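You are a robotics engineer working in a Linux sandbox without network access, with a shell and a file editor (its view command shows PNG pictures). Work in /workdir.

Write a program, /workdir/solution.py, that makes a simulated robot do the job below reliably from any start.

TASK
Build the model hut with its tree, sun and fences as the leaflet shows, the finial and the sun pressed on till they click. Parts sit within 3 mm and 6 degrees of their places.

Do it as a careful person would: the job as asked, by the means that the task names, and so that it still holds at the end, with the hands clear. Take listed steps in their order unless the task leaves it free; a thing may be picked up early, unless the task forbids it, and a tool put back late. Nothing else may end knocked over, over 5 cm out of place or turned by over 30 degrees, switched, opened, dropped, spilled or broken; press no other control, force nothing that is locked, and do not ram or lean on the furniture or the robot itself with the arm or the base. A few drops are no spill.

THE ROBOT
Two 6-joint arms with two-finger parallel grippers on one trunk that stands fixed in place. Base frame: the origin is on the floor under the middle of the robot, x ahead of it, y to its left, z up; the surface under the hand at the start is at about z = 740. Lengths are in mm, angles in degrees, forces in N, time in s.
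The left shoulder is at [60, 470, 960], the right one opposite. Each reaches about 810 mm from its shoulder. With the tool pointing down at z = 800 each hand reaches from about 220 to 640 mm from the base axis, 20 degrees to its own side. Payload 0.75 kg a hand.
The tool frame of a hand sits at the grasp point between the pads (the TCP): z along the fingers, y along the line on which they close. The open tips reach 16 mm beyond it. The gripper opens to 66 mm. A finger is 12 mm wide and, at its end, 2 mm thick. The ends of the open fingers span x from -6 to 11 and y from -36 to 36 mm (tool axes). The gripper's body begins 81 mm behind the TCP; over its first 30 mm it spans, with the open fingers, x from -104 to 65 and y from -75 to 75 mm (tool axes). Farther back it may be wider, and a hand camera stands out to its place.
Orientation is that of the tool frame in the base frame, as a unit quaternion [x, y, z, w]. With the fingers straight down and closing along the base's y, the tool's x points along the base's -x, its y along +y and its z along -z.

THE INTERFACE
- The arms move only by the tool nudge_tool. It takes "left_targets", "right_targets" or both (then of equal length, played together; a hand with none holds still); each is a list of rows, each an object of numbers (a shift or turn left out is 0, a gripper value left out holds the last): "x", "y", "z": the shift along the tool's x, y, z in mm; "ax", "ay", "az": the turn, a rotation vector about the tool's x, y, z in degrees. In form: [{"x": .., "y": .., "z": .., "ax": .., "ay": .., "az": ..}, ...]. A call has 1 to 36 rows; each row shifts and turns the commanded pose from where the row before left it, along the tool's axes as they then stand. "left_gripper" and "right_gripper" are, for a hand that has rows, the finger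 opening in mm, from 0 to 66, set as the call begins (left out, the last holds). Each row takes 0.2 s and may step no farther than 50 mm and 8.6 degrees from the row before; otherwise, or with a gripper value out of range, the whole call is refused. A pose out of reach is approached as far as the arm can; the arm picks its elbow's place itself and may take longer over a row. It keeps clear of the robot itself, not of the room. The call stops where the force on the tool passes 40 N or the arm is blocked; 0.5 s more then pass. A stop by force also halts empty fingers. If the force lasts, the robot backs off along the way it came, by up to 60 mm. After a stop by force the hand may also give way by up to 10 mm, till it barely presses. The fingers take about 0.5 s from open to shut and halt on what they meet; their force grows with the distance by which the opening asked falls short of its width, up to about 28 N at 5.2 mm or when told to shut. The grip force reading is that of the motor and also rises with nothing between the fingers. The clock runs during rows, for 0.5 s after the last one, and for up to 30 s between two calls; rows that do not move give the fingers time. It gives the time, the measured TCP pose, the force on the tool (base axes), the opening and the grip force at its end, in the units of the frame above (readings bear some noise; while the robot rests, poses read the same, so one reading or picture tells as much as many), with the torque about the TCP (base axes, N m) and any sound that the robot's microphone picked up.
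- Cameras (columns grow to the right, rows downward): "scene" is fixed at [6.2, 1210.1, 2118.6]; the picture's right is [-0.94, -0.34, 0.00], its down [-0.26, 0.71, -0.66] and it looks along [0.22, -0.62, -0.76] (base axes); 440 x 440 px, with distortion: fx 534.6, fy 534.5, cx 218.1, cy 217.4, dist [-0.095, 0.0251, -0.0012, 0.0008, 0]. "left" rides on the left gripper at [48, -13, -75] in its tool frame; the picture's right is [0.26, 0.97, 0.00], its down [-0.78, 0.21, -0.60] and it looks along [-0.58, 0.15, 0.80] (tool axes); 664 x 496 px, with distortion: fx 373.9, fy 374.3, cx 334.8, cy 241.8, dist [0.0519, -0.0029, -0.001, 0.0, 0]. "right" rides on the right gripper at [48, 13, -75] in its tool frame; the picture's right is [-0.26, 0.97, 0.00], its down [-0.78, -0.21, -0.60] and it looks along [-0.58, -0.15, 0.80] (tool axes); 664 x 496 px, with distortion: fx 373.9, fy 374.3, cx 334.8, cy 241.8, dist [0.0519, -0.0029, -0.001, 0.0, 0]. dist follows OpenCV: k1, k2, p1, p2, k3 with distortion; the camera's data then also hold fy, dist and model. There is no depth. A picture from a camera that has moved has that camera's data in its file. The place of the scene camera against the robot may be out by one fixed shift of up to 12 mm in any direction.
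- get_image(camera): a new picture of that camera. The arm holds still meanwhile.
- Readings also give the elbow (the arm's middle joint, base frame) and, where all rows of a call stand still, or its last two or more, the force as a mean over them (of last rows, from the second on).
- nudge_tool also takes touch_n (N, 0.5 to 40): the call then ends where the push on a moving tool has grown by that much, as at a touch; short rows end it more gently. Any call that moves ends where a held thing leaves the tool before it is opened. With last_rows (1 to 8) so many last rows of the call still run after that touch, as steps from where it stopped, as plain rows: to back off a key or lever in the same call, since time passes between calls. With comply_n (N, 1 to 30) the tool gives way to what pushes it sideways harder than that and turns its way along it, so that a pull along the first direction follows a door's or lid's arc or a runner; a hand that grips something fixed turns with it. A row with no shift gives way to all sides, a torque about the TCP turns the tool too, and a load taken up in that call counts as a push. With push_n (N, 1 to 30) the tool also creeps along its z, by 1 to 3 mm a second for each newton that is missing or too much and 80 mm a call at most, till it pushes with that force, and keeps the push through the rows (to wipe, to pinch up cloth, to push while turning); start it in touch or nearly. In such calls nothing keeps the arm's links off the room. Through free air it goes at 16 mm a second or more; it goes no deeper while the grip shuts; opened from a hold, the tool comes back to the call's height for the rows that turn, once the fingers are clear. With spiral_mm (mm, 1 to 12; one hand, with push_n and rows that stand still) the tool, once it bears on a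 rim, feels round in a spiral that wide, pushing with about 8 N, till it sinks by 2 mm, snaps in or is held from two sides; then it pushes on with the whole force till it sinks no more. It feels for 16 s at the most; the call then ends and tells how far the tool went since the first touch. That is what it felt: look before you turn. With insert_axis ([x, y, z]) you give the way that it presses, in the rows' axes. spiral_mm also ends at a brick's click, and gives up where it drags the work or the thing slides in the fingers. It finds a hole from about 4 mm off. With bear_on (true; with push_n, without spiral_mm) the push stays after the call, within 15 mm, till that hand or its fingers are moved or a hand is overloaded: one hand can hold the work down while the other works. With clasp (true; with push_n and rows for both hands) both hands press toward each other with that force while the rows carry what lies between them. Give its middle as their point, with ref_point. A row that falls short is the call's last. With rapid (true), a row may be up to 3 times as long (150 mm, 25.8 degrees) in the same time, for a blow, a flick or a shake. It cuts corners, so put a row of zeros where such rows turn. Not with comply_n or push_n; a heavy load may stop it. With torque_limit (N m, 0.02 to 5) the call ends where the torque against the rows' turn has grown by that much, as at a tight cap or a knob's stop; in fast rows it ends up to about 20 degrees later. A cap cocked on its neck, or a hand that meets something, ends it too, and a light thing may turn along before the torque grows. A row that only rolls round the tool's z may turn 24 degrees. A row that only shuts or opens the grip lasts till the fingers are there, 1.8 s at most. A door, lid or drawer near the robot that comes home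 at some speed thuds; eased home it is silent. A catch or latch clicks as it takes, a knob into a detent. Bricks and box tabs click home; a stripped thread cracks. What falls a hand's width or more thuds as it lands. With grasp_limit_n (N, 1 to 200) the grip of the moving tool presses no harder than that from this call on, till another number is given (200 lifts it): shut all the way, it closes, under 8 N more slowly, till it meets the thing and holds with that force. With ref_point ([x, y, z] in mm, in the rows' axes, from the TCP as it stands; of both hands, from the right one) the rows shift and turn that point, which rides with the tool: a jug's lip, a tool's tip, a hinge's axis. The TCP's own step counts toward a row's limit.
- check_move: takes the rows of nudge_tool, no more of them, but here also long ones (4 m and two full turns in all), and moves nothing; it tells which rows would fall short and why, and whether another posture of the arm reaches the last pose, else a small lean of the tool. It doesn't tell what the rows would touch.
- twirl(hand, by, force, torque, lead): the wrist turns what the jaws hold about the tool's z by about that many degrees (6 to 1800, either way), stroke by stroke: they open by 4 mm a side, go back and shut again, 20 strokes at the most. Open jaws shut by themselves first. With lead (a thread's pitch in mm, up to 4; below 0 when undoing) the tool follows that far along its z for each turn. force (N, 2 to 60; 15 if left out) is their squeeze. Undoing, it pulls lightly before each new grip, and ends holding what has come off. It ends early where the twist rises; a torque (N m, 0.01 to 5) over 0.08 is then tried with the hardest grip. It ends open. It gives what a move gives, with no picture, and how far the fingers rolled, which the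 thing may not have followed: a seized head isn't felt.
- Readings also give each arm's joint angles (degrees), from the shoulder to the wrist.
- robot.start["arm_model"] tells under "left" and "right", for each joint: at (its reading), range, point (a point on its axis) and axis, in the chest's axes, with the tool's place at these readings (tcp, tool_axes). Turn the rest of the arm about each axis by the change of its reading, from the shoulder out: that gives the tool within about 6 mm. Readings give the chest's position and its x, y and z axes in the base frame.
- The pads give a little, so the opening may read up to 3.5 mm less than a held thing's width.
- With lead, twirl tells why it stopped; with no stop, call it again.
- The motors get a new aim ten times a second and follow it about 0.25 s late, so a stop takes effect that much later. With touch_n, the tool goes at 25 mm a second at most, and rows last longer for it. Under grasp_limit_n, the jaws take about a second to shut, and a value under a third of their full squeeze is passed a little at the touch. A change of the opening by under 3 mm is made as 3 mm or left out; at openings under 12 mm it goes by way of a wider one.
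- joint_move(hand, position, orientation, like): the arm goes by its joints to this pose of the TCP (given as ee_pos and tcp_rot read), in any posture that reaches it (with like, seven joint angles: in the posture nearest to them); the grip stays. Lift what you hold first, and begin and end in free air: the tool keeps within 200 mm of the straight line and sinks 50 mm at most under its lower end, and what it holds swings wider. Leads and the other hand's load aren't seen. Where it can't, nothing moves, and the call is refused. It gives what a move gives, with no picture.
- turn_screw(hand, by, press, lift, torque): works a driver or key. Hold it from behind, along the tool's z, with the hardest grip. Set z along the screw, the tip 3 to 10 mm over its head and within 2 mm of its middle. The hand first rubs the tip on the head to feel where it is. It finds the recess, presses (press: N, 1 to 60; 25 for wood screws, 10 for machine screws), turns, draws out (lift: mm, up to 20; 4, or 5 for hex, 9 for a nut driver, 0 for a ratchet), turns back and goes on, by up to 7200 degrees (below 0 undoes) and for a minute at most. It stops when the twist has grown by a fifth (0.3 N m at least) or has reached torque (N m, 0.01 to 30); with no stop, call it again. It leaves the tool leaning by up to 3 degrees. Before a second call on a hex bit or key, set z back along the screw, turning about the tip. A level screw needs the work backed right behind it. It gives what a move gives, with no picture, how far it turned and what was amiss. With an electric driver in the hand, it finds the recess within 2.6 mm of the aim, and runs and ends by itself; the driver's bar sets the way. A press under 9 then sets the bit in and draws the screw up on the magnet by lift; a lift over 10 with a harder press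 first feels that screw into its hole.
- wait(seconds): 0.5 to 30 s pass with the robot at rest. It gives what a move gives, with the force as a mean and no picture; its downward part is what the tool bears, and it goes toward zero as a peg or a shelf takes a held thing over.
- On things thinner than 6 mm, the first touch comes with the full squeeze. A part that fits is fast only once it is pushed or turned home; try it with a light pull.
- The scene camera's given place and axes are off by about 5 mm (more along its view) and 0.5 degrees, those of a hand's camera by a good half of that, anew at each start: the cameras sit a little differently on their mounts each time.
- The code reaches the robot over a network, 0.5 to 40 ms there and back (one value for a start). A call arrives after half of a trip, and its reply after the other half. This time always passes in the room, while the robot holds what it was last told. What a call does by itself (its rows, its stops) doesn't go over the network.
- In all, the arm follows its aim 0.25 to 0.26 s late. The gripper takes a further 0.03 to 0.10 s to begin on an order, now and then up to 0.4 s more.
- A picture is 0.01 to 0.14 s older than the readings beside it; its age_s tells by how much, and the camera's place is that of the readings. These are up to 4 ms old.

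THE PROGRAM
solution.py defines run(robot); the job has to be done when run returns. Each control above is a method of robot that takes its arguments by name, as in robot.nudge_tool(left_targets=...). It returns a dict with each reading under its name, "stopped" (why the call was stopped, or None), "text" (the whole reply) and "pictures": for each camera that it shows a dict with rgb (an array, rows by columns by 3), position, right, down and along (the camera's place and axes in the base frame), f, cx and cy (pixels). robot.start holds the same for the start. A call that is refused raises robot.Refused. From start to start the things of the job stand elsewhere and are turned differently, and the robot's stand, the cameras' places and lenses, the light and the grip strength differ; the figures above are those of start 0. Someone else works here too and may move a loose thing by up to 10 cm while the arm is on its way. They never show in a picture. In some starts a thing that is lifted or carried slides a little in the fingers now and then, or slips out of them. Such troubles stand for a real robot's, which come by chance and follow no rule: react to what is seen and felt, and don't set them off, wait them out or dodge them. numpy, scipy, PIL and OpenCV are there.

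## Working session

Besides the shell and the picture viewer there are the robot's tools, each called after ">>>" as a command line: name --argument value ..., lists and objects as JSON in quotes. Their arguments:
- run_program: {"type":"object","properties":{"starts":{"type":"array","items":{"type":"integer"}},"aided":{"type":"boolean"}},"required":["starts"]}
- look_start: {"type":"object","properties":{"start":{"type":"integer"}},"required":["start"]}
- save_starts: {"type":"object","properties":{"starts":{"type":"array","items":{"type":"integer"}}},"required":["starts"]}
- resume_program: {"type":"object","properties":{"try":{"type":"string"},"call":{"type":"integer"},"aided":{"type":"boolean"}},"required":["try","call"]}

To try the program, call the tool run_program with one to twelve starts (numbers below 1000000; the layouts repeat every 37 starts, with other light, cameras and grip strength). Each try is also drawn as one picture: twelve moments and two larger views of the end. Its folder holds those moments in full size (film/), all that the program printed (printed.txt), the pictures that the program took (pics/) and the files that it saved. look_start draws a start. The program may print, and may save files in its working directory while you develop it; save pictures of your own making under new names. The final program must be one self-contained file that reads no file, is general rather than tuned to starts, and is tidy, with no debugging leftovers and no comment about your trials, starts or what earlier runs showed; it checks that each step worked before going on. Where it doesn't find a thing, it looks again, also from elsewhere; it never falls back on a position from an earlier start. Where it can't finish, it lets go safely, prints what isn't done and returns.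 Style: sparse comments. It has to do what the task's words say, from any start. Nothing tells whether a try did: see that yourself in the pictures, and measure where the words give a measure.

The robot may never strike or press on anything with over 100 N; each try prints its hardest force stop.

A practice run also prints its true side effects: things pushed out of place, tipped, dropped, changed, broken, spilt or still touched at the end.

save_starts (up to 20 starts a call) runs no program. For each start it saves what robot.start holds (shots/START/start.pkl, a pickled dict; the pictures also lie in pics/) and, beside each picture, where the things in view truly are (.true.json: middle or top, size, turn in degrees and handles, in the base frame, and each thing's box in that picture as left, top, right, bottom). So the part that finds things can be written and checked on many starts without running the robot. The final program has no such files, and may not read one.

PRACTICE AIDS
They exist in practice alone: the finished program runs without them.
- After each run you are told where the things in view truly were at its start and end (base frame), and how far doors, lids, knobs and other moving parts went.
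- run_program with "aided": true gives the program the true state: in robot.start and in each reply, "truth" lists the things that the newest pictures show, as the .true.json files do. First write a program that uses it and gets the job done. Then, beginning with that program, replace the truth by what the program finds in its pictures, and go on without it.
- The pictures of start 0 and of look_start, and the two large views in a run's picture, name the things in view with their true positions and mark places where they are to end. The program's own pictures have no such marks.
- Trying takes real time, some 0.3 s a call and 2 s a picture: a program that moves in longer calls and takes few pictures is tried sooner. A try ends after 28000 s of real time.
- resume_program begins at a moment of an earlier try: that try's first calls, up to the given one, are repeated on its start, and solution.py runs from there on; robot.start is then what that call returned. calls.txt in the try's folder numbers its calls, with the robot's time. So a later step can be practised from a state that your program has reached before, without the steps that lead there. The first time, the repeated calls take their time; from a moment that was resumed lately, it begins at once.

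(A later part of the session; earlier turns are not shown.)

```bash
cd /workdir; cat src/g_hand.py src/h_mate.py
```

```text
# ---------------------------------------------------------------- handling

IN_HAND = np.array([1.2, 0.5, 1.2, 1.2, 3.0, 1.2])
SLIDE = np.array([0.5, 0.1, 0.5, 0.3, 1.2, 0.3])
DRAG_LEAD = np.array([5, 3, 4, 4, 7, 22])


class Handler(Surveyor):
    """Takes parts and sets them down."""

    def settle(self, arm, T, within=0.6, tries=3):
        for _ in range(tries):
            self.checked(arm, arm.line(T, rest=1))
            if norm((arm.pose()[:3, 3] - T[:3, 3]) * (1, 1, 0.5)) < within:
                break

    def lower(self, arm, T, slack):
        """Goes to T in touch, and on down while the tool stays more than slack above it; tells whether it got there."""
        for extra in (0, 2.5, 5, 7.5):
            self.checked(arm, arm.line(raised(T, -extra), step=1.8, rest=1, lead=0))
            if arm.pose()[2, 3] < T[2, 3] + slack:
                return True
            if arm.reply[arm.side + '_force'][2] > 12:
                break
        arm.ease(0)
        return False

    def see_held(self, arm, pictures=(), seat=None):
        return self.refit([*pictures, self.picture(arm)], arm.held, SLIDE, arm.pose() @ frame(PAD), seat)

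    def close_on(self, part, grasp, below=()):
        arm, world = grasp.arm, self.world
        self.park(arm.other)
        world.respin(part, grasp.start)
        T = part.pose() @ grasp.tool
        rise = clear_height(part.shape, part.pose(), T)
        self.travel(arm, arm.joints(frame(backwards(T) * rise) @ T), grasp.open_start)
        picture = self.picture(arm)
        if all(self.refit([picture], body, 0.3 * SETTLED) < body.kind.seen for body in (part, *below)):
            part.sure = False
            raise Trouble('the %s is not where it was' % part.kind.name)
        T = part.pose() @ grasp.tool
        self.settle(arm, frame(backwards(T) * (rise - 8)) @ T, min(1.5, (grasp.open_start - grasp.width) / 7))
        self.checked(arm, arm.line(frame(backwards(T) * 3) @ T, step=7))
        self.settle(arm, T, 1.0, 2)
        hold = inv(arm.pose()) @ part.pose()
        arm.grip(0, 5)
        if not -4 < arm.gap - grasp.width < 2.5:
            part.sure = False
            self.let_go(arm, grasp.open_start, rise)
            raise Trouble('the grip missed the %s' % part.kind.name)
        site = carry(grasp.tool, PAD)
        if part.kind.turns:
            hold = hold @ frame(site) @ turn(swing(hold[1, :3], grasp.tool[:3, 1]).T) @ frame(-site)
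        hold[1, 3] -= carry(hold, site)[1]
        return hold

    def take(self, part, grasp):
        arm, hold = grasp.arm, self.close_on(part, grasp)
        arm.taken_from, T = part.pose(), arm.pose()
        self.world.put(part, T @ hold, IN_HAND, arm, T @ frame(PAD))
        arm.held, arm.held_width = part, arm.gap
        self.checked(arm, arm.trace([raised(T, h) for h in (2, 5, 9, 13, 19, 27, 35, 42)], rest=1))
        self.see_held(arm)

    def let_go(self, arm, opening, rise):
        arm.grip(opening, 4)
        arm.held, T = None, arm.pose()
        way = [frame(backwards(T) * h) @ T for h in np.r_[1, 3, np.linspace(7, rise, int(rise / 7))]]
        arm.trace([P for P in way if arm.joints(P) is not None] or [T], rest=1)

    def set_down(self, arm, goal, opening):
        """Leaves the held part on a level place or in a cradle."""
        part, world = arm.held, self.world
        self.travel(arm, arm.joints(raised(goal, 25) @ inv(part.T)))
        self.see_held(arm)
        self.settle(arm, raised(goal, 4) @ inv(part.T))
        self.lower(arm, raised(goal, -1.5) @ inv(part.T), 3)
        rise = clear_height(part.shape, goal, arm.pose())
        place = frame(np.r_[part.pose()[:2, 3], goal[2, 3]], goal[:3, :3])
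        world.put(part, place, (1, 1, 0.4, 0.3, 0.3, 2) if goal[2, 2] > 0.99 else (1, 1, 1, 6, 6, 0))
        self.let_go(arm, opening, rise)
        part.sure = self.refit([self.picture(arm)], part, 0.3 * SETTLED) >= part.kind.seen

    def withdraw(self, arm):
        """Goes straight up till the hand and its load are in free air."""
        obstacles = Obstacles(self.world, arm, [arm.held], alone=True)
        for _ in range(7):
            T = frame(20 * (UP if arm.held else backwards(arm.pose()))) @ arm.pose()
            if obstacles.gap(arm.laden_balls()) > 12 or arm.joints(T) is None:
                break
            arm.line(T, step=6, rest=1)
            self.checked(arm, True)

    def put_away(self, arm):
        """Leaves the held part on a free spot, or else where it came from."""
        part, world = arm.held, self.world
        self.see_held(arm)
        obstacles, options = Obstacles(world, arm, [part], alone=True), [(50, arm.taken_from, min(66, arm.held_width + 8))]
        for rest, spin in itertools.product(resting_poses(world, part, [arm]), part.kind.spins):
            T = rest @ spin @ inv(part.T)
            cost = max(strain(arm, T), strain(arm, raised(T, 30)))
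            if cost < min(option[0] for option in options) and T[2, 2] < -0.3:
                tight, opening = hand_room(obstacles, arm, T, arm.held_width, 40)
                options.append((cost + tight, rest @ spin, opening))
        self.set_down(arm, *min(options, key=lambda o: o[0])[1:])

    def slide_lawn(self, goal):
        """Pinches the lawn between two sockets and slides it toward the goal."""
        world, lawn = self.world, self.lawn
        grip = lawn_grip(world, goal)
        if grip is None:
            return
        arm, tool, goal = grip
        self.park(arm.other)
        self.travel(arm, arm.joints(raised(lawn.pose(), 35) @ tool), 66)
        if self.refit([self.picture(arm)], lawn, NUDGED) < LAWN.seen:
            raise Trouble('the lawn is not where it was')

        first = np.sign((arm.shoulder - arm.pose()[:3, 3]) @ arm.pose()[:3, 1])
        tip = frame((2.7, 33 * first, FINGER_TIP))

        def tipped(tilt, aside, height):
            return raised(lawn.pose(), height) @ tool @ tip @ frame((0, first * aside, 0), rx(first * tilt)) @ inv(tip)

        # One finger goes in first and is drawn against its socket's wall, which brings the other over its own.
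        for _ in range(3):
            self.settle(arm, tipped(8, 5, 15), 1.5)
            world.update(self.picture(arm), world.boards)
            self.lower(arm, tipped(8, 5, 1), 1.5)
            self.lower(arm, tipped(8, -3.5, 1), 2.5)
            if self.lower(arm, tipped(0, -3.5, -3), 5.5):
                break
            arm.line(raised(arm.pose(), 15), step=4)
        else:
            raise Trouble('the fingers missed the sockets')
        arm.grip(0, 3)
        lead = np.zeros(6)

        def dragged():
            T = arm.pose() @ inv(tool)
            return frame((*T[:2, 3], goal[2, 3]), rz(heading(T[:3, 0])))

        for _ in range(8 + len(slide_poses(lawn.pose(), goal))):
            poses = slide_poses(dragged(), goal)[1:4]
            if slide_length(dragged(), goal) < 6 or not arm.trace([P @ tool for P in poses], lead=lead):
                break
            lead = np.clip(lead + 0.6 * (arm.joints(poses[-1] @ tool) - arm.q), -DRAG_LEAD, DRAG_LEAD)
        arm.ease(lead)
        world.put(lawn, dragged(), FLAT * 3)
        self.let_go(arm, 66, 45)
        if world.update(self.picture(arm), world.boards).get(lawn, 0) < LAWN.seen:
            raise Trouble('the lawn did not follow the hand')
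        self.views(arm, lawn.pose()[:3, 3], 330, 2)


# ---------------------------------------------------------------- putting parts in

# The way in: share of the tilt, the leading corner's distance from the seat's wall, and its height over the mouth.
HOVER, READY = (1, 1.8, 22), (1, 1.8, 2)
ENTRY = np.array([READY, (1, 1.8, -4), (1, -1.8, -4.5), (1, -1.8, -5), (0, -1.3, -7)])
ENTRY_ROWS = (5, 5, 1, 9)


class Entry:
    """The poses of a part on its way into a seat, tipped so that one corner goes first and finds the seat's wall."""

    def __init__(self, seat, spin, bearing, scale=1.0, aside=(0, 0)):
        self.seat, self.spin, self.aside = seat, spin, np.r_[aside, 0]
        way = rz(bearing)[:2, 0]
        self.way = np.sign(way) if seat.kind.turns else way
        self.tilt = scale * seat.tilt

    def pose(self, goal, share, inward, height):
        corner = np.r_[self.way * self.seat.half, self.seat.kind.shape.points[:, 2].min()]
        shift = np.r_[self.way * (self.tilt > 0) * (inward if self.seat.over_peg else -inward), self.seat.depth + height]
        x, y = share * self.way * self.tilt
        return goal @ frame(corner + shift + self.aside, rot((-y, x, 0))) @ frame(-corner) @ self.spin


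def astride(part, R):
    """The tool pose that sets the two fingertips astride a part's top."""
    top = carry(part.pose(), (0, 0, part.shape.points[:, 2].max() - 1.8))
    return frame(top - R @ (3.5 - np.clip(16 * R[2, 0], -4.5, 4.5), 0, FINGER_TIP), R)


class Fitter(Handler):
    """Puts held parts into their seats."""

    def __init__(self, robot):
        super().__init__(robot)
        self.shoved = []

    def entries(self, arm, seat, spin):
        """The ways in that the hand has room for, the easiest first."""
        part, goal, options = arm.held, self.world.seat_pose(seat), []
        obstacles = Obstacles(self.world, arm, [part], alone=True)
        for scale in (1, 0.5, 0):
            for bearing in range(45, 405, 90 if seat.kind.turns else 45) if scale and seat.tilt.any() else (45,):
                entry = Entry(seat, spin, bearing, scale)
                tools = [entry.pose(goal, *stage) @ inv(part.T) for stage in (HOVER, ENTRY[3], (0, 0, 3 - seat.depth))]
                if all(arm.joints(T) is not None for T in tools):
                    room = min(obstacles.gap(moved(T, hand_balls(arm.gap, 1)), 8) for T in tools)
                    if room > 0.5:
                        options.append((min(30, max(strain(arm, T) for T in tools[:2])) + 3 / room + 4 * (1 - scale), entry))
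        if not options:
            raise Trouble('no room for the hand')
        options.sort(key=lambda o: o[0])
        return [entry for cost, entry in options if cost < options[0][0] + 1.8]

    def post_observer(self, arm, part, seat, tools):
        """Brings the other hand's camera to where it sees the part and its seat from the side."""
        goal = self.world.seat_pose(seat)
        target = carry(goal, (0, 0, seat.depth + 10))
        own = unit(carry(arm.pose(), arm.mount[:3, 3]) - target)
        facing = goal[:3, 1] * (part.kind.turns == 2)

        def wish(way):
            square = abs(way @ facing)
            return 3 * (way @ own) ** 2 + 4 * (way[2] - 0.45) ** 2 + 6 * max(0, square - 0.8, facing.any() * 0.4 - square)

        reserved = [arm.balls(arm.joints(T))[::3] + (0, 0, 0, 15) for T in tools if arm.joints(T) is not None]
        watched = [part, *self.world.carriers(seat)]
        for distance in (170, 220, 280):
            q = viewpoint(self.world, arm.other, target, distance + 0.4 * part.shape.radius, wish, watched, reserved)
            if self.reaches(arm.other, q):
                break

    def height(self, part, seat):
        return carry(inv(self.world.seat_pose(seat)), part.pose()[:3, 3])[2]

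    def enter(self, arm, seat, entry):
        """One try at the seat; tells whether the part went down."""
        part, goal = arm.held, self.world.seat_pose(seat)

        def tool(*stage):
            return entry.pose(goal, *stage) @ inv(part.T)

        self.settle(arm, tool(1, 1.8, 5), 0.6, 2)
        self.settle(arm, tool(*READY), 0.5 if entry.tilt.all() else 0.25, 5)
        stages = np.vstack([np.linspace(a, b, n + 1)[1:] for (a, b), n in zip(itertools.pairwise(ENTRY), ENTRY_ROWS)])
        stages = stages if entry.tilt.any() else stages[:ENTRY_ROWS[0]]
        self.checked(arm, arm.trace([tool(*stage) for stage in stages], lead=0, rest=1))
        self.sink(arm, seat, entry.spin)
        if part.kind is FENCE and self.height(part, seat) < 3:  # With one end on the rim it turns in the fingers unfelt.
            self.see_held(arm, [self.picture(arm.other)], seat)
        return self.height(part, seat) < (6 if seat.clicks else 3)

    def sink(self, arm, seat, spin):
        """Slides the held part down its seat; where it sticks, looks how it sits and wriggles it."""
        part, grooved, aim, force = arm.held, len(seat.on) == 2, np.inf, 0

        def tool(height):
            mouth = self.world.seat_pose(seat)
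            bottom = self.lawn.pose() @ seat.T if grooved else mouth
            return raised(blend(bottom, mouth, np.clip(height / seat.depth, 0, 1)), height) @ spin @ inv(part.T)

        for _ in range(18):
            height = self.height(part, seat)
            if height > max(1.2, aim + 3) or grooved and height > seat.depth - 12:
                self.see_held(arm, [self.picture(arm.other)], seat)
                height = self.height(part, seat)
            force = force + 5 if height > aim + 2.6 else 0
            if height < 1.2 or force > 10 or force and height > seat.depth - (6 if grooved else 1.5):
                break
            if force:
                aim, lead = height - 4, arm.lead_for(-force * UP)
                wriggle = [frame(step) @ tool(height - 1) for step in level(circle(1.5, n=6), 0)]
                self.checked(arm, arm.trace(wriggle, lead=lead, rest=1))
                arm.ease(lead)
            else:
                aim = max(height - (5 if height > seat.depth - 8 else 11), -1.5)
                self.checked(arm, arm.trace([tool(h) for h in np.linspace(height, aim, 6)[1:]], lead=0, rest=1))

    def mate(self, arm, seat, grasp):
        part, world = arm.held, self.world
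        for attempt in range(10):
            entries = self.entries(arm, seat, grasp.end)
            entry, goal = entries[attempt % len(entries)], world.seat_pose(seat)
            tools = [entry.pose(goal, *stage) @ inv(part.T) for stage in (HOVER, READY, (0, 0, -seat.depth))]
            if attempt:
                self.checked(arm, arm.line(raised(arm.pose(), seat.depth + 12 - self.height(part, seat)), step=6))
                self.settle(arm, tools[0], 2, 1)
            else:
                self.travel(arm, arm.joints(tools[0]))
                self.post_observer(arm, part, seat, tools + [other.pose(goal, *HOVER) @ inv(part.T) for other in entries[1:]])
            if self.see_held(arm, [self.picture(arm.other)], seat) < 0.4:
                raise Trouble('the %s does not sit in the fingers as it should' % part.kind.name)
            entry.aside = np.r_[(attempt >= 2) * 0.35 * math.sqrt(attempt) * rz(137.5 * attempt + 175)[:2, 0], 0]
            if self.enter(arm, seat, entry):
                break
        else:
            raise Trouble('the %s does not go in' % part.kind.name)
        place = world.seat_pose(seat) @ grasp.end
        world.put(part, raised(place, seat.clicks), SETTLED, self.lawn)
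        self.let_go(arm, grasp.open_end, clear_height(part.shape, place, arm.pose()))
        support = self.gauge(arm, part, seat)
        part.sure = support >= part.kind.seen
        if not self.adopt(seat) or part.kind.turns and support < CLEARLY and not self.recheck(seat):
            raise Trouble('the %s does not sit right' % part.kind.name)

    def gauge(self, arm, part, seat):
        pictures = [self.picture(arm.other), self.picture(arm)]
        return self.refit(pictures, part, 0.5 * SETTLED + seat.clicks * np.array([0.6, 0.6, 1, 0, 0, 0]), None, seat)

    def adopt(self, seat):
        """Counts a seat as filled if a part is known to sit in it."""
        world = self.world
        for part in world.loose():
            wanted = part.kind is seat.kind and part.sure and seat not in world.filled
            if wanted and part.misfit(world.seat_pose(seat)) < 1 + seat.clicks:
                world.filled[seat] = part
                if part.parent is not self.lawn:
                    world.put(part, part.pose(), SETTLED, self.lawn)
        return seat in world.filled

    def recheck(self, seat):
        """Finds the pose of a seated part afresh; tells whether the seat still counts as filled."""
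        part = self.world.filled[seat]
        if self.examine(part, part.middle()):
            del self.world.filled[seat]
        part.sure = True
        return self.adopt(seat)

    def press_pose(self, part, opening):
        """The arm and the tool pose for pressing a part, as near to upright as may be."""
        options = []
        for arm in self.arms:
            obstacles = Obstacles(self.world, arm, [part], alone=True)
            for yaw, lean in itertools.product(range(-90, 91, 30), range(-60, 61, 5)):
                T = astride(part, rz(heading(part.middle() - arm.shoulder) + yaw) @ ry(lean) @ DOWN)
                cost = strain(arm, raised(T, 22)) + (lean / 12) ** 2 + abs(yaw) / 90
                if cost < np.inf and obstacles.gap(moved(raised(T, -5), hand_balls(opening))) > 2:
                    options.append((cost, arm, T))
        if not options:
            raise Trouble('no way to press the %s' % part.kind.name)
        return min(options, key=lambda o: o[0])[1:]

    def press(self, arm, T, firmness):
        """Pushes straight down from T, harder and harder, and steers against any drift to the side."""
        self.settle(arm, raised(T, 7))
        self.checked(arm, arm.line(T, step=2, lead=0))
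        sideways = np.zeros(3)
        for force in range(6, 70, 4):
            lead = arm.lead_for(sideways - force * UP)
            done = arm.trace([T] * 2, lead=lead, rest=2)
            miss = (T - arm.pose())[:3, 3]
            sideways += miss * (1, 1, 0)
            if not done or arm.reply[arm.side + '_force'][2] > firmness or norm(miss) > 8:
                break
        arm.follow([arm.q], lead=lead / 2)
        for _ in range(2):
            if arm.line(raised(T, 22), step=5, rest=1):
                break

    def lock(self, seat):
        """Presses a part till it is seen to have snapped down."""
        part = self.world.filled[seat]
        opening = 0.6 * part.kind.holds[0][2] - 8.5
        for firmness in (24, 28, 32):
            arm, T = self.press_pose(part, opening)
            self.travel(arm, arm.joints(raised(T, 22)), opening)
            self.post_observer(arm, part, seat, [T])
            self.gauge(arm, part, seat)
            before = self.height(part, seat)
            self.press(arm, astride(part, T[:3, :3]), firmness)
            if self.gauge(arm, part, seat) < part.kind.seen:
                raise Trouble('the %s is gone from its seat' % part.kind.name)
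            after = self.height(part, seat)
            if after < max(0.3, min(before - 0.6, 1)) or after < 1.6 and 0.8 < before - after < 1.6:
                return True
        return False

    def measure(self, seat):
        part = self.world.filled[seat]
        place = carry(self.lawn.pose(), seat.T[:3, 3] * (1, 1, 0.7) + 20 * UP)
        pictures = self.views(self.nearest_arm(place), place, 260, 2, [part, *self.world.neighbours(seat)])
        support = self.refit(pictures, part, 0.5 * SETTLED, None, seat) if pictures else 1
        doubtful = part.kind.turns and (support < CLEARLY or self.height(part, seat) > 1.5)
        if not (self.recheck(seat) if doubtful else support >= part.kind.seen):
            raise Trouble('the %s does not sit right' % part.kind.name)

    def shove(self, arm, T):
        """Brings the gripping tool to T against friction."""
        force = -1.5 * UP
        for _ in range(9):
            lead = arm.lead_for(force)
            self.checked(arm, arm.line(T, step=1.5, lead=lead, rest=1))
            miss = (T - arm.pose())[:3, 3] * (1, 1, 0)
            if norm(miss) < 0.7:
                break
            force = force + 0.35 * min(norm(miss), 3) * unit(miss)
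        arm.ease(lead)

    def lean(self, seat):
        """The turn about its foot that would stand the stack at a seat upright, or None if it is nearly so."""
        foot = self.lawn.pose() @ frame((*seat.T[:2, 3], -6))
        middles = carry(inv(foot), [self.world.filled[other].middle() for other in self.world.stack(seat)])
        mean = middles[:, 2] @ middles / middles[:, 2].sum()
        return foot @ turn(swing(mean, UP)) @ inv(foot) if norm(middles[:, :2]).max() > 1.7 and norm(mean[:2]) > 1.2 else None

    def straighten(self, seat):
        """Measures the stack at a seat; if it leans, grips its top and stands it upright."""
        world = self.world
        seats = world.stack(seat)
        *below, top = map(world.filled.get, seats)
        while True:
            self.measure(seats[-1])
            upright = self.lean(seat)
            grasp = self.shoved.count(top) < 4 and upright is not None and plan_move(world, top, top.pose(), top.pose())
            if not grasp:
                return
            self.shoved.append(top)
            arm, hold = grasp.arm, self.close_on(top, grasp, below)
            self.shove(arm, upright @ top.pose() @ inv(hold))
            for part in (*below, top):
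                world.put(part, upright @ part.pose(), 2 * SETTLED, self.lawn)
            self.let_go(arm, grasp.open_start, clear_height(top.shape, top.pose(), arm.pose()))
```

```bash
cd /workdir; cat src/f_look.py src/i_job.py; cat src/z_debug.py; cat dev/b.sh dev/final.sh
```

```text
# ---------------------------------------------------------------- looking

CLEARLY = 0.75
NUDGED = FLAT * (0.4, 0.4, 0, 0, 0, 0.15)
SWAY, SHIFT = np.array([0.1, 0.1, 0, 0.35, 0.35, 0]), np.array([0.5, 0.5, 0, 0.1, 0.1, 0])
# Where each camera aims across the table, from how far, and with what tilt and roll.
OVERVIEW = {'left': [(70, 430, -5, 0), (70, 380, 0, -45), (240, 380, -20, 30),
                     (400, 400, -25, 0), (400, 380, -15, 60), (560, 380, -20, -40)],
            'right': [(70, 400, 10, 0), (70, 340, 25, 45), (-100, 380, -10, -30),
                      (-270, 400, -25, 0), (-270, 380, -15, -60), (-430, 380, -20, 40)]}


class Surveyor:
    """Moves the cameras about and keeps the world up to date."""

    def __init__(self, robot):
        self.robot, self.world = robot, World(robot)
        self.arms, self.lawn = self.world.arms, self.world.lawn
        self.rounds, self.random = 0, np.random.default_rng(1)

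    def picture(self, arm):
        picture = Picture(arm, self.robot.get_image(camera=arm.side)['pictures'][arm.side])
        arm.q = picture.q
        return picture

    def travel(self, arm, q, gap=None):
        if not self.reaches(arm, q, gap):
            self.park(arm.other)
            if not self.reaches(arm, q, gap):
                raise Trouble('no free way for the %s arm' % arm.side)

    def reaches(self, arm, q, gap=66):
        """Takes an arm to q if there is a way."""
        gap = None if arm.held else gap
        stations = q is not None and route(self.world, arm, q, max(gap or 0, arm.gap))
        if stations:
            arm.catch_up()
            self.checked(arm, arm.sweep(stations, gap=gap, rest=1))
            arm.catch_up()
        return bool(stations)

    def checked(self, arm, done):
        part = arm.held
        if part and arm.gap < 0.75 * arm.held_width - 1:
            arm.held = part.parent = part.T = None
            part.sure = False
            raise Trouble('the %s slipped out of the fingers' % part.kind.name)
        if not done:
            raise Trouble('the arm was stopped')

    def park(self, arm):
        """Takes an arm to its own side; the other one goes first where it is in the way."""
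        for mover in (arm, arm.other, arm):
            q = mover.joints(frame((300, 470 * mover.sign, 1060), DOWN))
            if (norm(q - mover.q) < 8 or self.reaches(mover, q, None)) and mover is arm:
                return
        raise Trouble('the %s arm cannot get out of the way' % arm.side)

    def overview(self, arm):
        """Pictures of an arm's half of the table, from other places each round."""
        self.park(arm.other)
        pictures, obstacles = [], Obstacles(self.world, arm, [arm.held])
        for view in OVERVIEW[arm.side]:
            for scatter in (self.rounds > 1, 0.5, 0, 1, 1.5, 2):
                x, y, distance, tilt, roll = (470, *view) + scatter * self.random.normal(0, (30, 25, 15, 5, 20))
                target = np.array([x, y, TABLE + 20])
                R = rz(heading(target - arm.shoulder)) @ ry(-tilt) @ DOWN @ rz(roll)
                gaze = unit(np.array([-0.5, 0.135 * arm.sign, 0.86]))
                q = arm.joints(frame(target - R @ (distance * gaze + arm.mount[:3, 3]), R))
                if q is not None and obstacles.gap(arm.laden_balls(q, 66)) > 22 and self.reaches(arm, q):
                    pictures.append(self.picture(arm))
                    break
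        if len(pictures) < 2:
            raise Trouble('the %s hand cannot look round' % arm.side)
        greys = np.vstack([p.table_colour() for p in pictures])
        arm.balance = np.median(greys / greys[:, 1:2], 0).astype(np.float32)
        for picture in pictures[:3]:
            self.world.see_fingers(picture)
        return pictures

    def fit_board(self, board, pictures):
        """Fits a board to the pictures, the clearest first; gives their support, from the least up."""
        world, saved = self.world, self.world.save()

        def trial(picture):
            support = world.update(picture, [board]).get(board, 0)
            world.restore(saved)
            return support

        return np.sort([world.update(p, [board]).get(board, 0) for p in sorted(pictures, key=trial, reverse=True)])

    def locate(self, board, pictures):
        """Finds a board; where it fits badly, allows for its having been moved and for the arm's errors being misjudged."""
        world = self.world
        if board.T is not None:
            world.loosen(board, 2 * NUDGED)
        saved, best = world.save(), (-1,)
        for keep, search in itertools.product((1, 0) if board is self.lawn else (1,), (False, True)):
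            world.fade(pictures[0].arm, LINKAGE, keep)
            if search:
                world.find_board(board, pictures)
            support = self.fit_board(board, pictures)
            if support[-2:].mean() > best[0] + 0.05:
                best = support[-2:].mean(), support[-1], world.save()
            world.restore(saved)
            if best[0] > board.kind.seen + 0.13:
                break
        if best[1] >= board.kind.seen:
            world.restore(best[2])
        elif board is self.lawn or board.T is None:
            raise Trouble('the %s is not in sight' % board.kind.name)

    def confirm(self, part, pictures):
        """Tells whether the pictures agree with a part being where it is taken to be."""
        world, support = self.world, []
        for picture in pictures:
            saved = world.save()
            world.loosen(part, SETTLED)
            support += world.align(picture, [part]).values()
            world.restore(saved)
        return not support or np.sort(support)[-2:].mean() > part.kind.seen

    def survey(self):
        """Looks over the whole table, and closely at each part that is not where it is taken to be."""
        world, pictures = self.world, []
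        self.rounds += 1
        self.park(self.arms[1])
        for arm in self.arms:
            taken = self.overview(arm)
            self.locate(self.lawn, taken[:3])
            self.locate(world.trays[arm.side], taken[1:])
            pictures += taken
        if world.leaflet is None:
            world.find_leaflet(pictures)
            for part, (_, side, at, yaw) in zip(world.parts, PACKING):
                world.put(part, world.trays[side].pose() @ frame(at, rz(yaw)), POCKET if at[2] else LOOSE, world.trays[side])
                part.sure = True
        fast = [carrier for seat in world.filled for carrier in world.carriers(seat)] + [arm.held for arm in self.arms]
        missing = [part for part in world.parts if part not in fast and not (part.sure and self.confirm(part, pictures))]
        for part in missing:
            part.sure = False
        for part in sorted(missing, key=lambda p: -p.shape.radius):
            self.search(part, pictures)

    def search(self, part, pictures):
        world = self.world
        leads = likely_places(world, pictures, part)
        if part.T is not None and all(norm(part.middle() - place) > 25 for place in leads[:2]):
            leads.insert(0 if part in world.filled.values() else 1, part.middle())
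        if any(self.examine(part, place) for place in leads):
            world.filled = {seat: other for seat, other in world.filled.items() if other is not part}
        elif part in world.filled.values():
            part.sure = True

    def views(self, arm, place, distance, count, ignore=()):
        """Pictures of a place from several sides."""
        pictures, ways, liked = [], [], self.random.normal(0, 0.3, 3) * (self.rounds > 1)

        def wish(way):
            return abs(way[2] - 0.8) + way @ liked + sum(4 * max(0, 1 - angle(way, w) / 65) for w in ways)

        for _ in range(count):
            q = viewpoint(self.world, arm, place, distance, wish, ignore)
            if q is None:
                break
            ways.append(unit(carry(arm.pose(q), arm.mount[:3, 3]) - place))
            if self.reaches(arm, q):
                pictures.append(self.picture(arm))
                self.world.update(pictures[-1], self.world.boards)
        return pictures

    def nearest_arm(self, place):
        arm = min(self.arms, key=lambda a: norm(a.shoulder - place))
        self.park(arm.other)
        return arm

    def examine(self, part, place):
        pictures = self.views(self.nearest_arm(place), place, 170 + part.shape.radius, 3, [part])
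        part.sure = False
        for _ in range(1 + (part.kind is SUN)):  # Glare can hide its flat face until its outline is known.
            part.sure = len(pictures) > 1 and identify(self.world, pictures, part, place)
        return part.sure

    def refit(self, pictures, part, sigma, axes=None, seat=None):
        """Fits a part and those that carry its seat, allowing for wider shifts if need be; gives the part's support."""
        world, saved, best = self.world, self.world.save(), (-1,)
        others = world.neighbours(seat) if seat else []
        stacks = [[world.filled[s] for s in world.stack(SEATS[k]) if s is not seat] for k in (seat.on if seat else ())]
        riding = [part] * bool(seat and seat.over_peg and part.parent is self.lawn)
        watched, weak = [part] + [stack[-1] for stack in stacks], []
        for widening in (1, 4, 10):
            world.loosen(part, (widening if part in weak else 1) * sigma, axes)
            for board in world.boards:
                world.loosen(board, min(widening, 2.5) * NUDGED)
            for other in others:
                world.loosen(other, 0.4 * SETTLED)
            for foot, *above in stacks:
                scale = min(widening, 3 if foot.kind.turns else 7) if set(weak) & {foot, *above, *riding} else 1
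                world.loosen(foot, scale * (SHIFT if foot.kind is LARGE_ROOF else SWAY), along=above + riding)
            results = [world.update(p, [*world.boards, part, *others]) for p in pictures]
            support = {b: [r[b] for r in results if b in r] or [int(b is not part)] for b in watched}
            means = [np.mean(s) for s in support.values()]
            if np.mean(means) > best[0] + 0.008 * widening:
                best = np.mean(means), means, world.save()
            world.restore(saved)
            weak = weak or [b for b in watched if min(support[b]) < CLEARLY]
            if not weak or widening > 1 and min(best[1]) > CLEARLY:
                break
        world.restore(best[2])
        return best[1][0]


# ---------------------------------------------------------------- the job

class Builder(Fitter):
    def __init__(self, robot):
        super().__init__(robot)
        self.slides_left, self.locked = 5, {}

    def bring_lawn(self):
        """Slides the lawn to where every seat is in reach."""
        goal = choose_site(self.world)
        while self.slides_left and slide_length(self.lawn.pose(), goal) > 15:
            self.slides_left -= 1
            self.slide_lawn(goal)
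        self.slides_left = 0

    def fill(self, seat):
        world = self.world
        self.locked.pop(seat, None)
        part = min((p for p in world.loose() if p.kind is seat.kind), key=lambda p: (not p.sure, p.parent is not None))
        for leg in range(5):
            if part.T is None or (part.kind is SUN or not part.sure) and not self.examine(part, part.middle()):
                raise Trouble('the %s is not to be seen' % part.kind.name)
            goal = world.seat_pose(seat)
            grasp = plan_leg(world, part, goal, seat.depth, leg)
            if grasp is None:
                part.sure = False
                raise Trouble('no way to take the %s' % part.kind.name)
            self.take(part, grasp)
            if grasp.goal is goal:
                return self.mate(grasp.arm, seat, grasp)
            self.set_down(grasp.arm, grasp.goal @ grasp.end, grasp.open_end)
        raise Trouble('the %s cannot be brought to its seat' % part.kind.name)

    def build(self):
        world = self.world
        for arm in self.arms:
            self.withdraw(arm)
        self.survey()
        for arm in self.arms:
            if arm.held:
                self.park(arm.other)
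                self.put_away(arm)
        if not world.filled and self.slides_left:
            self.bring_lawn()
        for seat in SEATS:
            if not self.adopt(seat):
                self.fill(seat)
            if seat.clicks and seat not in self.locked:
                self.locked[seat] = self.lock(seat)
            if not seat.kind.turns and self.lean(seat) is not None:
                self.straighten(seat)
        self.inspect()

    def inspect(self):
        for seat in SEATS:
            if seat.kind is FENCE:
                self.measure(seat)
            elif seat.kind in (FINIAL, SMALL_CROWN, SUN):
                self.straighten(seat)

    def finish(self):
        for arm in self.arms:
            try:
                self.withdraw(arm)
                if arm.held:
                    arm.send([raised(arm.command, -300)], touch_n=12)
                    self.let_go(arm, min(66, arm.gap + 12), 50)
                self.park(arm)
            except (Trouble, self.robot.Refused) as trouble:
                print('The %s hand stays where it is: %s.' % (arm.side, trouble))

    def report(self):
        world, faults = self.world, []
        for seat in SEATS:
            if seat not in world.filled:
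                faults.append('a %s is not in place' % seat.kind.name)
            elif world.filled[seat].misfit(self.lawn.pose() @ seat.T) > 1:
                faults.append('a %s sits askew' % seat.kind.name)
            elif seat.clicks and not self.locked.get(seat):
                faults.append('the %s was not seen to click' % seat.kind.name)
        print('Not done: %s.' % '; '.join(faults) if faults else 'The model is built.')


def run(robot):
    builder, setbacks = Builder(robot), []
    while len(setbacks) < 20 and setbacks.count(len(builder.world.filled)) < 6:
        try:
            builder.build()
            break
        except Exception as trouble:
            print('Looking again: %s.' % trouble)
            setbacks.append(len(builder.world.filled))
    builder.finish()
    builder.report()


import pickle, time, os, traceback, functools
np.set_printoptions(precision=2, suppress=True, linewidth=220)
LOG = open('log.txt', 'w', buffering=1); T0 = time.time(); COUNT = [0, 0]
def log(*a): print('%4d %4.0f' % (COUNT[1], time.time() - T0), *a, file=LOG)
def dump(w):
    ix = lambda p: None if p is None else ('a', w.arms.index(p)) if isinstance(p, Arm) else ('b', w.bodies.index(p))
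    return dict(arms=[{k: (ix(v) if k == 'held' else {a: b for a, b in v.items() if a != 'pictures'} if k == 'reply' else v.copy() if hasattr(v, 'copy') else v) for k, v in vars(a).items() if k not in ('robot', 'other')} for a in w.arms],
                bodies=[(ix(b.parent), b.T, (b in w.filled.values(), b.sure)) for b in w.bodies], filled={SEATS.index(s): w.bodies.index(p) for s, p in w.filled.items()}, cov=w.cov.copy(), leaflet=w.leaflet and w.leaflet[1])
def undump(w, d):
    ix = lambda p: None if p is None else (w.arms if p[0] == 'a' else w.bodies)[p[1]]
    for a, v in zip(w.arms, d['arms']): vars(a).update(v); a.held = ix(v['held']); a.par = a.par.copy()
    for b, (p, T, placed) in zip(w.bodies, d['bodies']): b.parent, b.T, (_, b.sure) = ix(p), T, placed or (False, False)
    w.filled = {SEATS[k]: w.bodies[i] for k, i in d.get('filled', {}).items()}
    w.cov = d['cov'].copy()
    if d['leaflet'] is not None: w.leaflet = (LEAFLET, d['leaflet'])
class Counting:
    def __init__(s, robot): s.r, s.start, s.Refused = robot, robot.start, robot.Refused
    def __getattr__(s, name):
        def call(**k):
            r = getattr(s.r, name)(**k); COUNT[1] += 1
            if name == 'get_image': s.image = r
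            if name != 'get_image' and (r.get('stopped') or any(w in r['text'] for w in ('out of reach', 'click', 'thud', 'ound', 'crack'))):
                log('REPLY', r.get('stopped'), [l for l in r['text'].split('\n') if not l.startswith(('left_', 'right_', 'chest', 't:'))])
            return r
        return call
os.makedirs('dbg', exist_ok=True)
_picture = Surveyor.picture
def picture(self, arm):
    p = _picture(self, arm); COUNT[0] += 1; p.n = COUNT[0]
    data = dict(self.robot.image['pictures'][arm.side]); data['rgb'] = cv2.imencode('.png', data['rgb'])[1]
    d = dump(self.world); d['cov'] = d['cov'].astype(np.float32)
    pickle.dump(dict(side=arm.side, data=data, state=d), open('dbg/%03d.pkl' % p.n, 'wb'))
    return p
Surveyor.picture = picture
def save_fit(w, p):
    if hasattr(p, 'n'): pickle.dump([(b.pose() if b.T is not None else None) for b in w.bodies] + [p.pose(), p.arm.eye()], open('dbg/%03d.fit' % p.n, 'wb'))
def short(name): return ''.join(w[0] for w in name.split()) if ' ' in name else name[:3]
_update = World.update
def update(self, p, bodies):
    r = _update(self, p, bodies); save_fit(self, p)
    log('   pic', getattr(p, 'n', 0), p.arm.side[0], ' '.join('%s:%.0f' % (short(b.kind.name), 100 * v) for b, v in r.items()))
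    return r
World.update = update
def after(cls, name, note):
    f = getattr(cls, name)
    def g(self, *a, **k):
        r = f(self, *a, **k); note(self, r, *a, **k); return r
    setattr(cls, name, g)
def before(cls, name, note):
    f = getattr(cls, name)
    def g(self, *a, **k):
        note(self, *a, **k); return f(self, *a, **k)
    setattr(cls, name, g)
def pose_text(T): return '%s yaw %.0f tilt %.1f' % (T[:3, 3].round(1), heading(T[:3, 0]), angle(T[:3, 2], UP))
def rel(self, seat, part, nominal=False):
    T = inv(self.lawn.pose() @ seat.T if nominal else self.world.seat_pose(seat)) @ part.pose(); yaw = heading(T[:3, 0]); k = part.kind.turns
    return untwist(T @ turn(rz(-round(yaw * k / 360) * 360 / k if k else -yaw)))
after(Surveyor, 'refit', lambda s, r, pics, *a, **k: [save_fit(s.world, p) for p in pics])
before(Handler, 'take', lambda s, part, g: log('TAKE', part.kind.name, g.arm.side, 'cost %.1f' % g.cost, 'lean %.0f' % angle(g.tool[:3, 2], -UP), carry(g.tool, PAD), g.width, g.open_start, g.open_end, 'from', pose_text(part.pose()), 'to', g.goal[:3, 3].round(), 'pic', COUNT[0] + 1))
after(Handler, 'close_on', lambda s, hold, part, g, *a: log(' closed', g.arm.gap, g.arm.reply[g.arm.side + '_grasp_force'], untwist(hold @ g.tool)))
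after(Handler, 'take', lambda s, r, part, g: log(' held', g.arm.gap, untwist(part.T @ g.tool)))
after(Handler, 'set_down', lambda s, r, *a: log(' set down'))
before(Handler, 'put_away', lambda s, arm: log('PUT AWAY', arm.held.kind.name))
before(Handler, 'slide_lawn', lambda s, goal: log('SLIDE', pose_text(s.lawn.pose()), 'to', pose_text(goal)))
after(Handler, 'slide_lawn', lambda s, r, goal: log(' slid', pose_text(s.lawn.pose())))
before(Surveyor, 'survey', lambda s: log('SURVEY', s.rounds + 1, 'pic', COUNT[0] + 1))
after(Surveyor, 'examine', lambda s, r, part, place: log('EXAMINE', part.kind.name, r, place.round(), pose_text(part.pose()) if part.T is not None else None, 'pic', COUNT[0]))
SEAT = [None]
before(Fitter, 'shove', lambda s, arm, T: log(' SHOVE', arm.side, (T - arm.pose())[:3, 3]))
after(Fitter, 'shove', lambda s, r, arm, T: log(' shoved', (T - arm.pose())[:3, 3]))
after(Handler, 'lower', lambda s, r, arm, T, slack: log('    lower', r, (arm.pose() - T)[:3, 3], arm.reply[arm.side + '_force']))
after(Fitter, 'measure', lambda s, r, seat: log('MEASURE', seat.kind.name, *[(inv(s.lawn.pose() @ k.T) @ s.world.filled[k].pose() @ frame(k.kind.shape.middle))[:2, 3] for k in s.world.stack(seat)], 'pic', COUNT[0]))
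def _seen(s, r, arm, pictures=(), seat=None):
    seat = SEAT[0]
    if pictures: log(' sight %.2f' % r, 'hold', untwist(turn(DOWN) @ arm.held.T)[:3], 'rel', rel(s, seat, arm.held), 'seat', (inv(s.lawn.pose() @ seat.T) @ s.world.seat_pose(seat))[:3, 3], 'pic', COUNT[0])
    elif r < 0.6: log(' weak hold %.2f' % r, 'pic', COUNT[0])
after(Handler, 'see_held', _seen)
before(Fitter, 'mate', lambda s, arm, seat, g: SEAT.__setitem__(0, seat))
after(Fitter, 'enter', lambda s, r, arm, seat, e: log(' ENTER', short(seat.kind.name), r, e.way, e.tilt, rel(s, seat, arm.held)))
before(Fitter, 'press', lambda s, arm, T, f: log(' PRESS', arm.side, 'lean %.0f' % angle(T[:3, 2], -UP), f))
after(Fitter, 'recheck', lambda s, r, seat: log('RECHECK', seat.kind.name, r))
after(Fitter, 'lock', lambda s, r, seat: log('LOCK', r))
after(Fitter, 'gauge', lambda s, r, arm, part, seat: log('GAUGE', seat.kind.name, '%.2f' % r, rel(s, seat, part), 'misfit %.2f' % part.misfit(s.lawn.pose() @ seat.T), 'pic', COUNT[0]))
after(Builder, 'inspect', lambda s, r: log('INSPECT', ' '.join('%s:%.2f' % (short(seat.kind.name), p.misfit(s.lawn.pose() @ seat.T)) for seat, p in s.world.filled.items())))
before(Builder, 'fill', lambda s, seat: checkpoint(s, 'seat%d' % SEATS.index(seat)))
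before(Builder, 'lock', lambda s, seat: checkpoint(s, 'lock%d' % SEATS.index(seat)))
_build = Builder.build
def build(self):
    try: _build(self)
    except Exception as e:
        where = ' < '.join(f.name for f in traceback.extract_tb(e.__traceback__)[::-1] if f.name not in ('g', 'build'))
        log('TROUBLE', e, '|', where if isinstance(e, Trouble) else traceback.format_exc(), 'pic', COUNT[0]); checkpoint(self, 'trouble%d' % self.rounds); raise
Builder.build = build
TRACE = [None]
_enter = Fitter.enter
def enter(self, arm, seat, e):
    TRACE[0] = (self, seat)
    try: return _enter(self, arm, seat, e)
    finally: TRACE[0] = None
Fitter.enter = enter
def traced(arm, r, poses, **k):
    if TRACE[0] and arm.held:
        s, seat = TRACE[0]; S = inv(s.world.seat_pose(seat)); log('    at', rel(s, seat, arm.held), 'err', carry(S, arm.held.pose()[:3, 3]) - carry(S, (poses[-1] @ arm.held.T)[:3, 3]), 'F', arm.reply[arm.side + '_force'])
    elif 'lead' in k and np.any(k['lead']): log('    lead', k['lead'], 'err', arm.pose()[:3, 3] - poses[-1][:3, 3], 'F', arm.reply.get(arm.side + '_mean force'), arm.reply[arm.side + '_force'], arm.gap)
after(Arm, 'trace', traced)
SERVO = open('servo.pkl', 'ab', buffering=0)
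_follow = Arm.follow
def follow(arm, path, lead=None, **k):
    q0, side0, m = arm.q, arm.band_side.copy(), arm.band_middle.copy()
    r = _follow(arm, path, lead, **k)
    pickle.dump(dict(call=COUNT[1], arm=arm.side, q0=q0, side0=side0, side=arm.band_side.copy(), m=m, path=np.array(path), lead=lead, q=arm.q, aim=solve(arm.shoulder, arm.command), done=r, rest=k.get('rest', 0), held=arm.held and arm.held.kind.name, F=arm.reply[arm.side + '_force']), SERVO)
    return r
Arm.follow = follow
def checkpoint(self, name):
    d = dump(self.world); d['job'] = dict(rounds=self.rounds, slides_left=self.slides_left); d['locked'] = [SEATS.index(s) for s in self.locked]
    pickle.dump(d, open('dbg/%d.state' % COUNT[1], 'wb')); log('   CHECKPOINT', name, 'call', COUNT[1])
def resumed(robot, run, call, skip=True):
    c = Counting(robot); d = pickle.load(open('/workdir/runs/%s/dbg/%d.state' % (run, call), 'rb'))
    c.start = pickle.load(open('/workdir/shots/0/start.pkl', 'rb')); h = Builder(c); c.start = robot.start
    COUNT[1] = call; undump(h.world, d); vars(h).update(d.get('job', dict(rounds=1, lawn_moves=5))); h.slides_left = d['job'].get('slides_left', 5 - d['job'].get('lawn_moves', 0)); h.locked = {SEATS[k]: True for k in d.get('locked', [11])}
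    for a in h.arms: a.note(robot.start)
    if skip: h.survey = lambda f=h.survey, n=[]: f() if n else n.append(1)
    return h
_run = run
def run(robot): _run(Counting(robot))
def go_on(h):
    globals()['Builder'] = lambda robot: h
    _run(h.robot)
#!/bin/sh
cd /workdir; cat src/[a-s]_*.py src/z_debug.py src/$1 > solution.py; python -m py_compile solution.py && echo built
#!/bin/sh
cd /workdir; python - <<'PY'
import glob
open('solution.py','w').write('\n\n\n'.join(open(f).read().strip('\n') for f in sorted(glob.glob('src/[a-s]_*.py')))+'\n')
PY
python -m py_compile solution.py && python -c "import solution" && echo final built; wc solution.py
```

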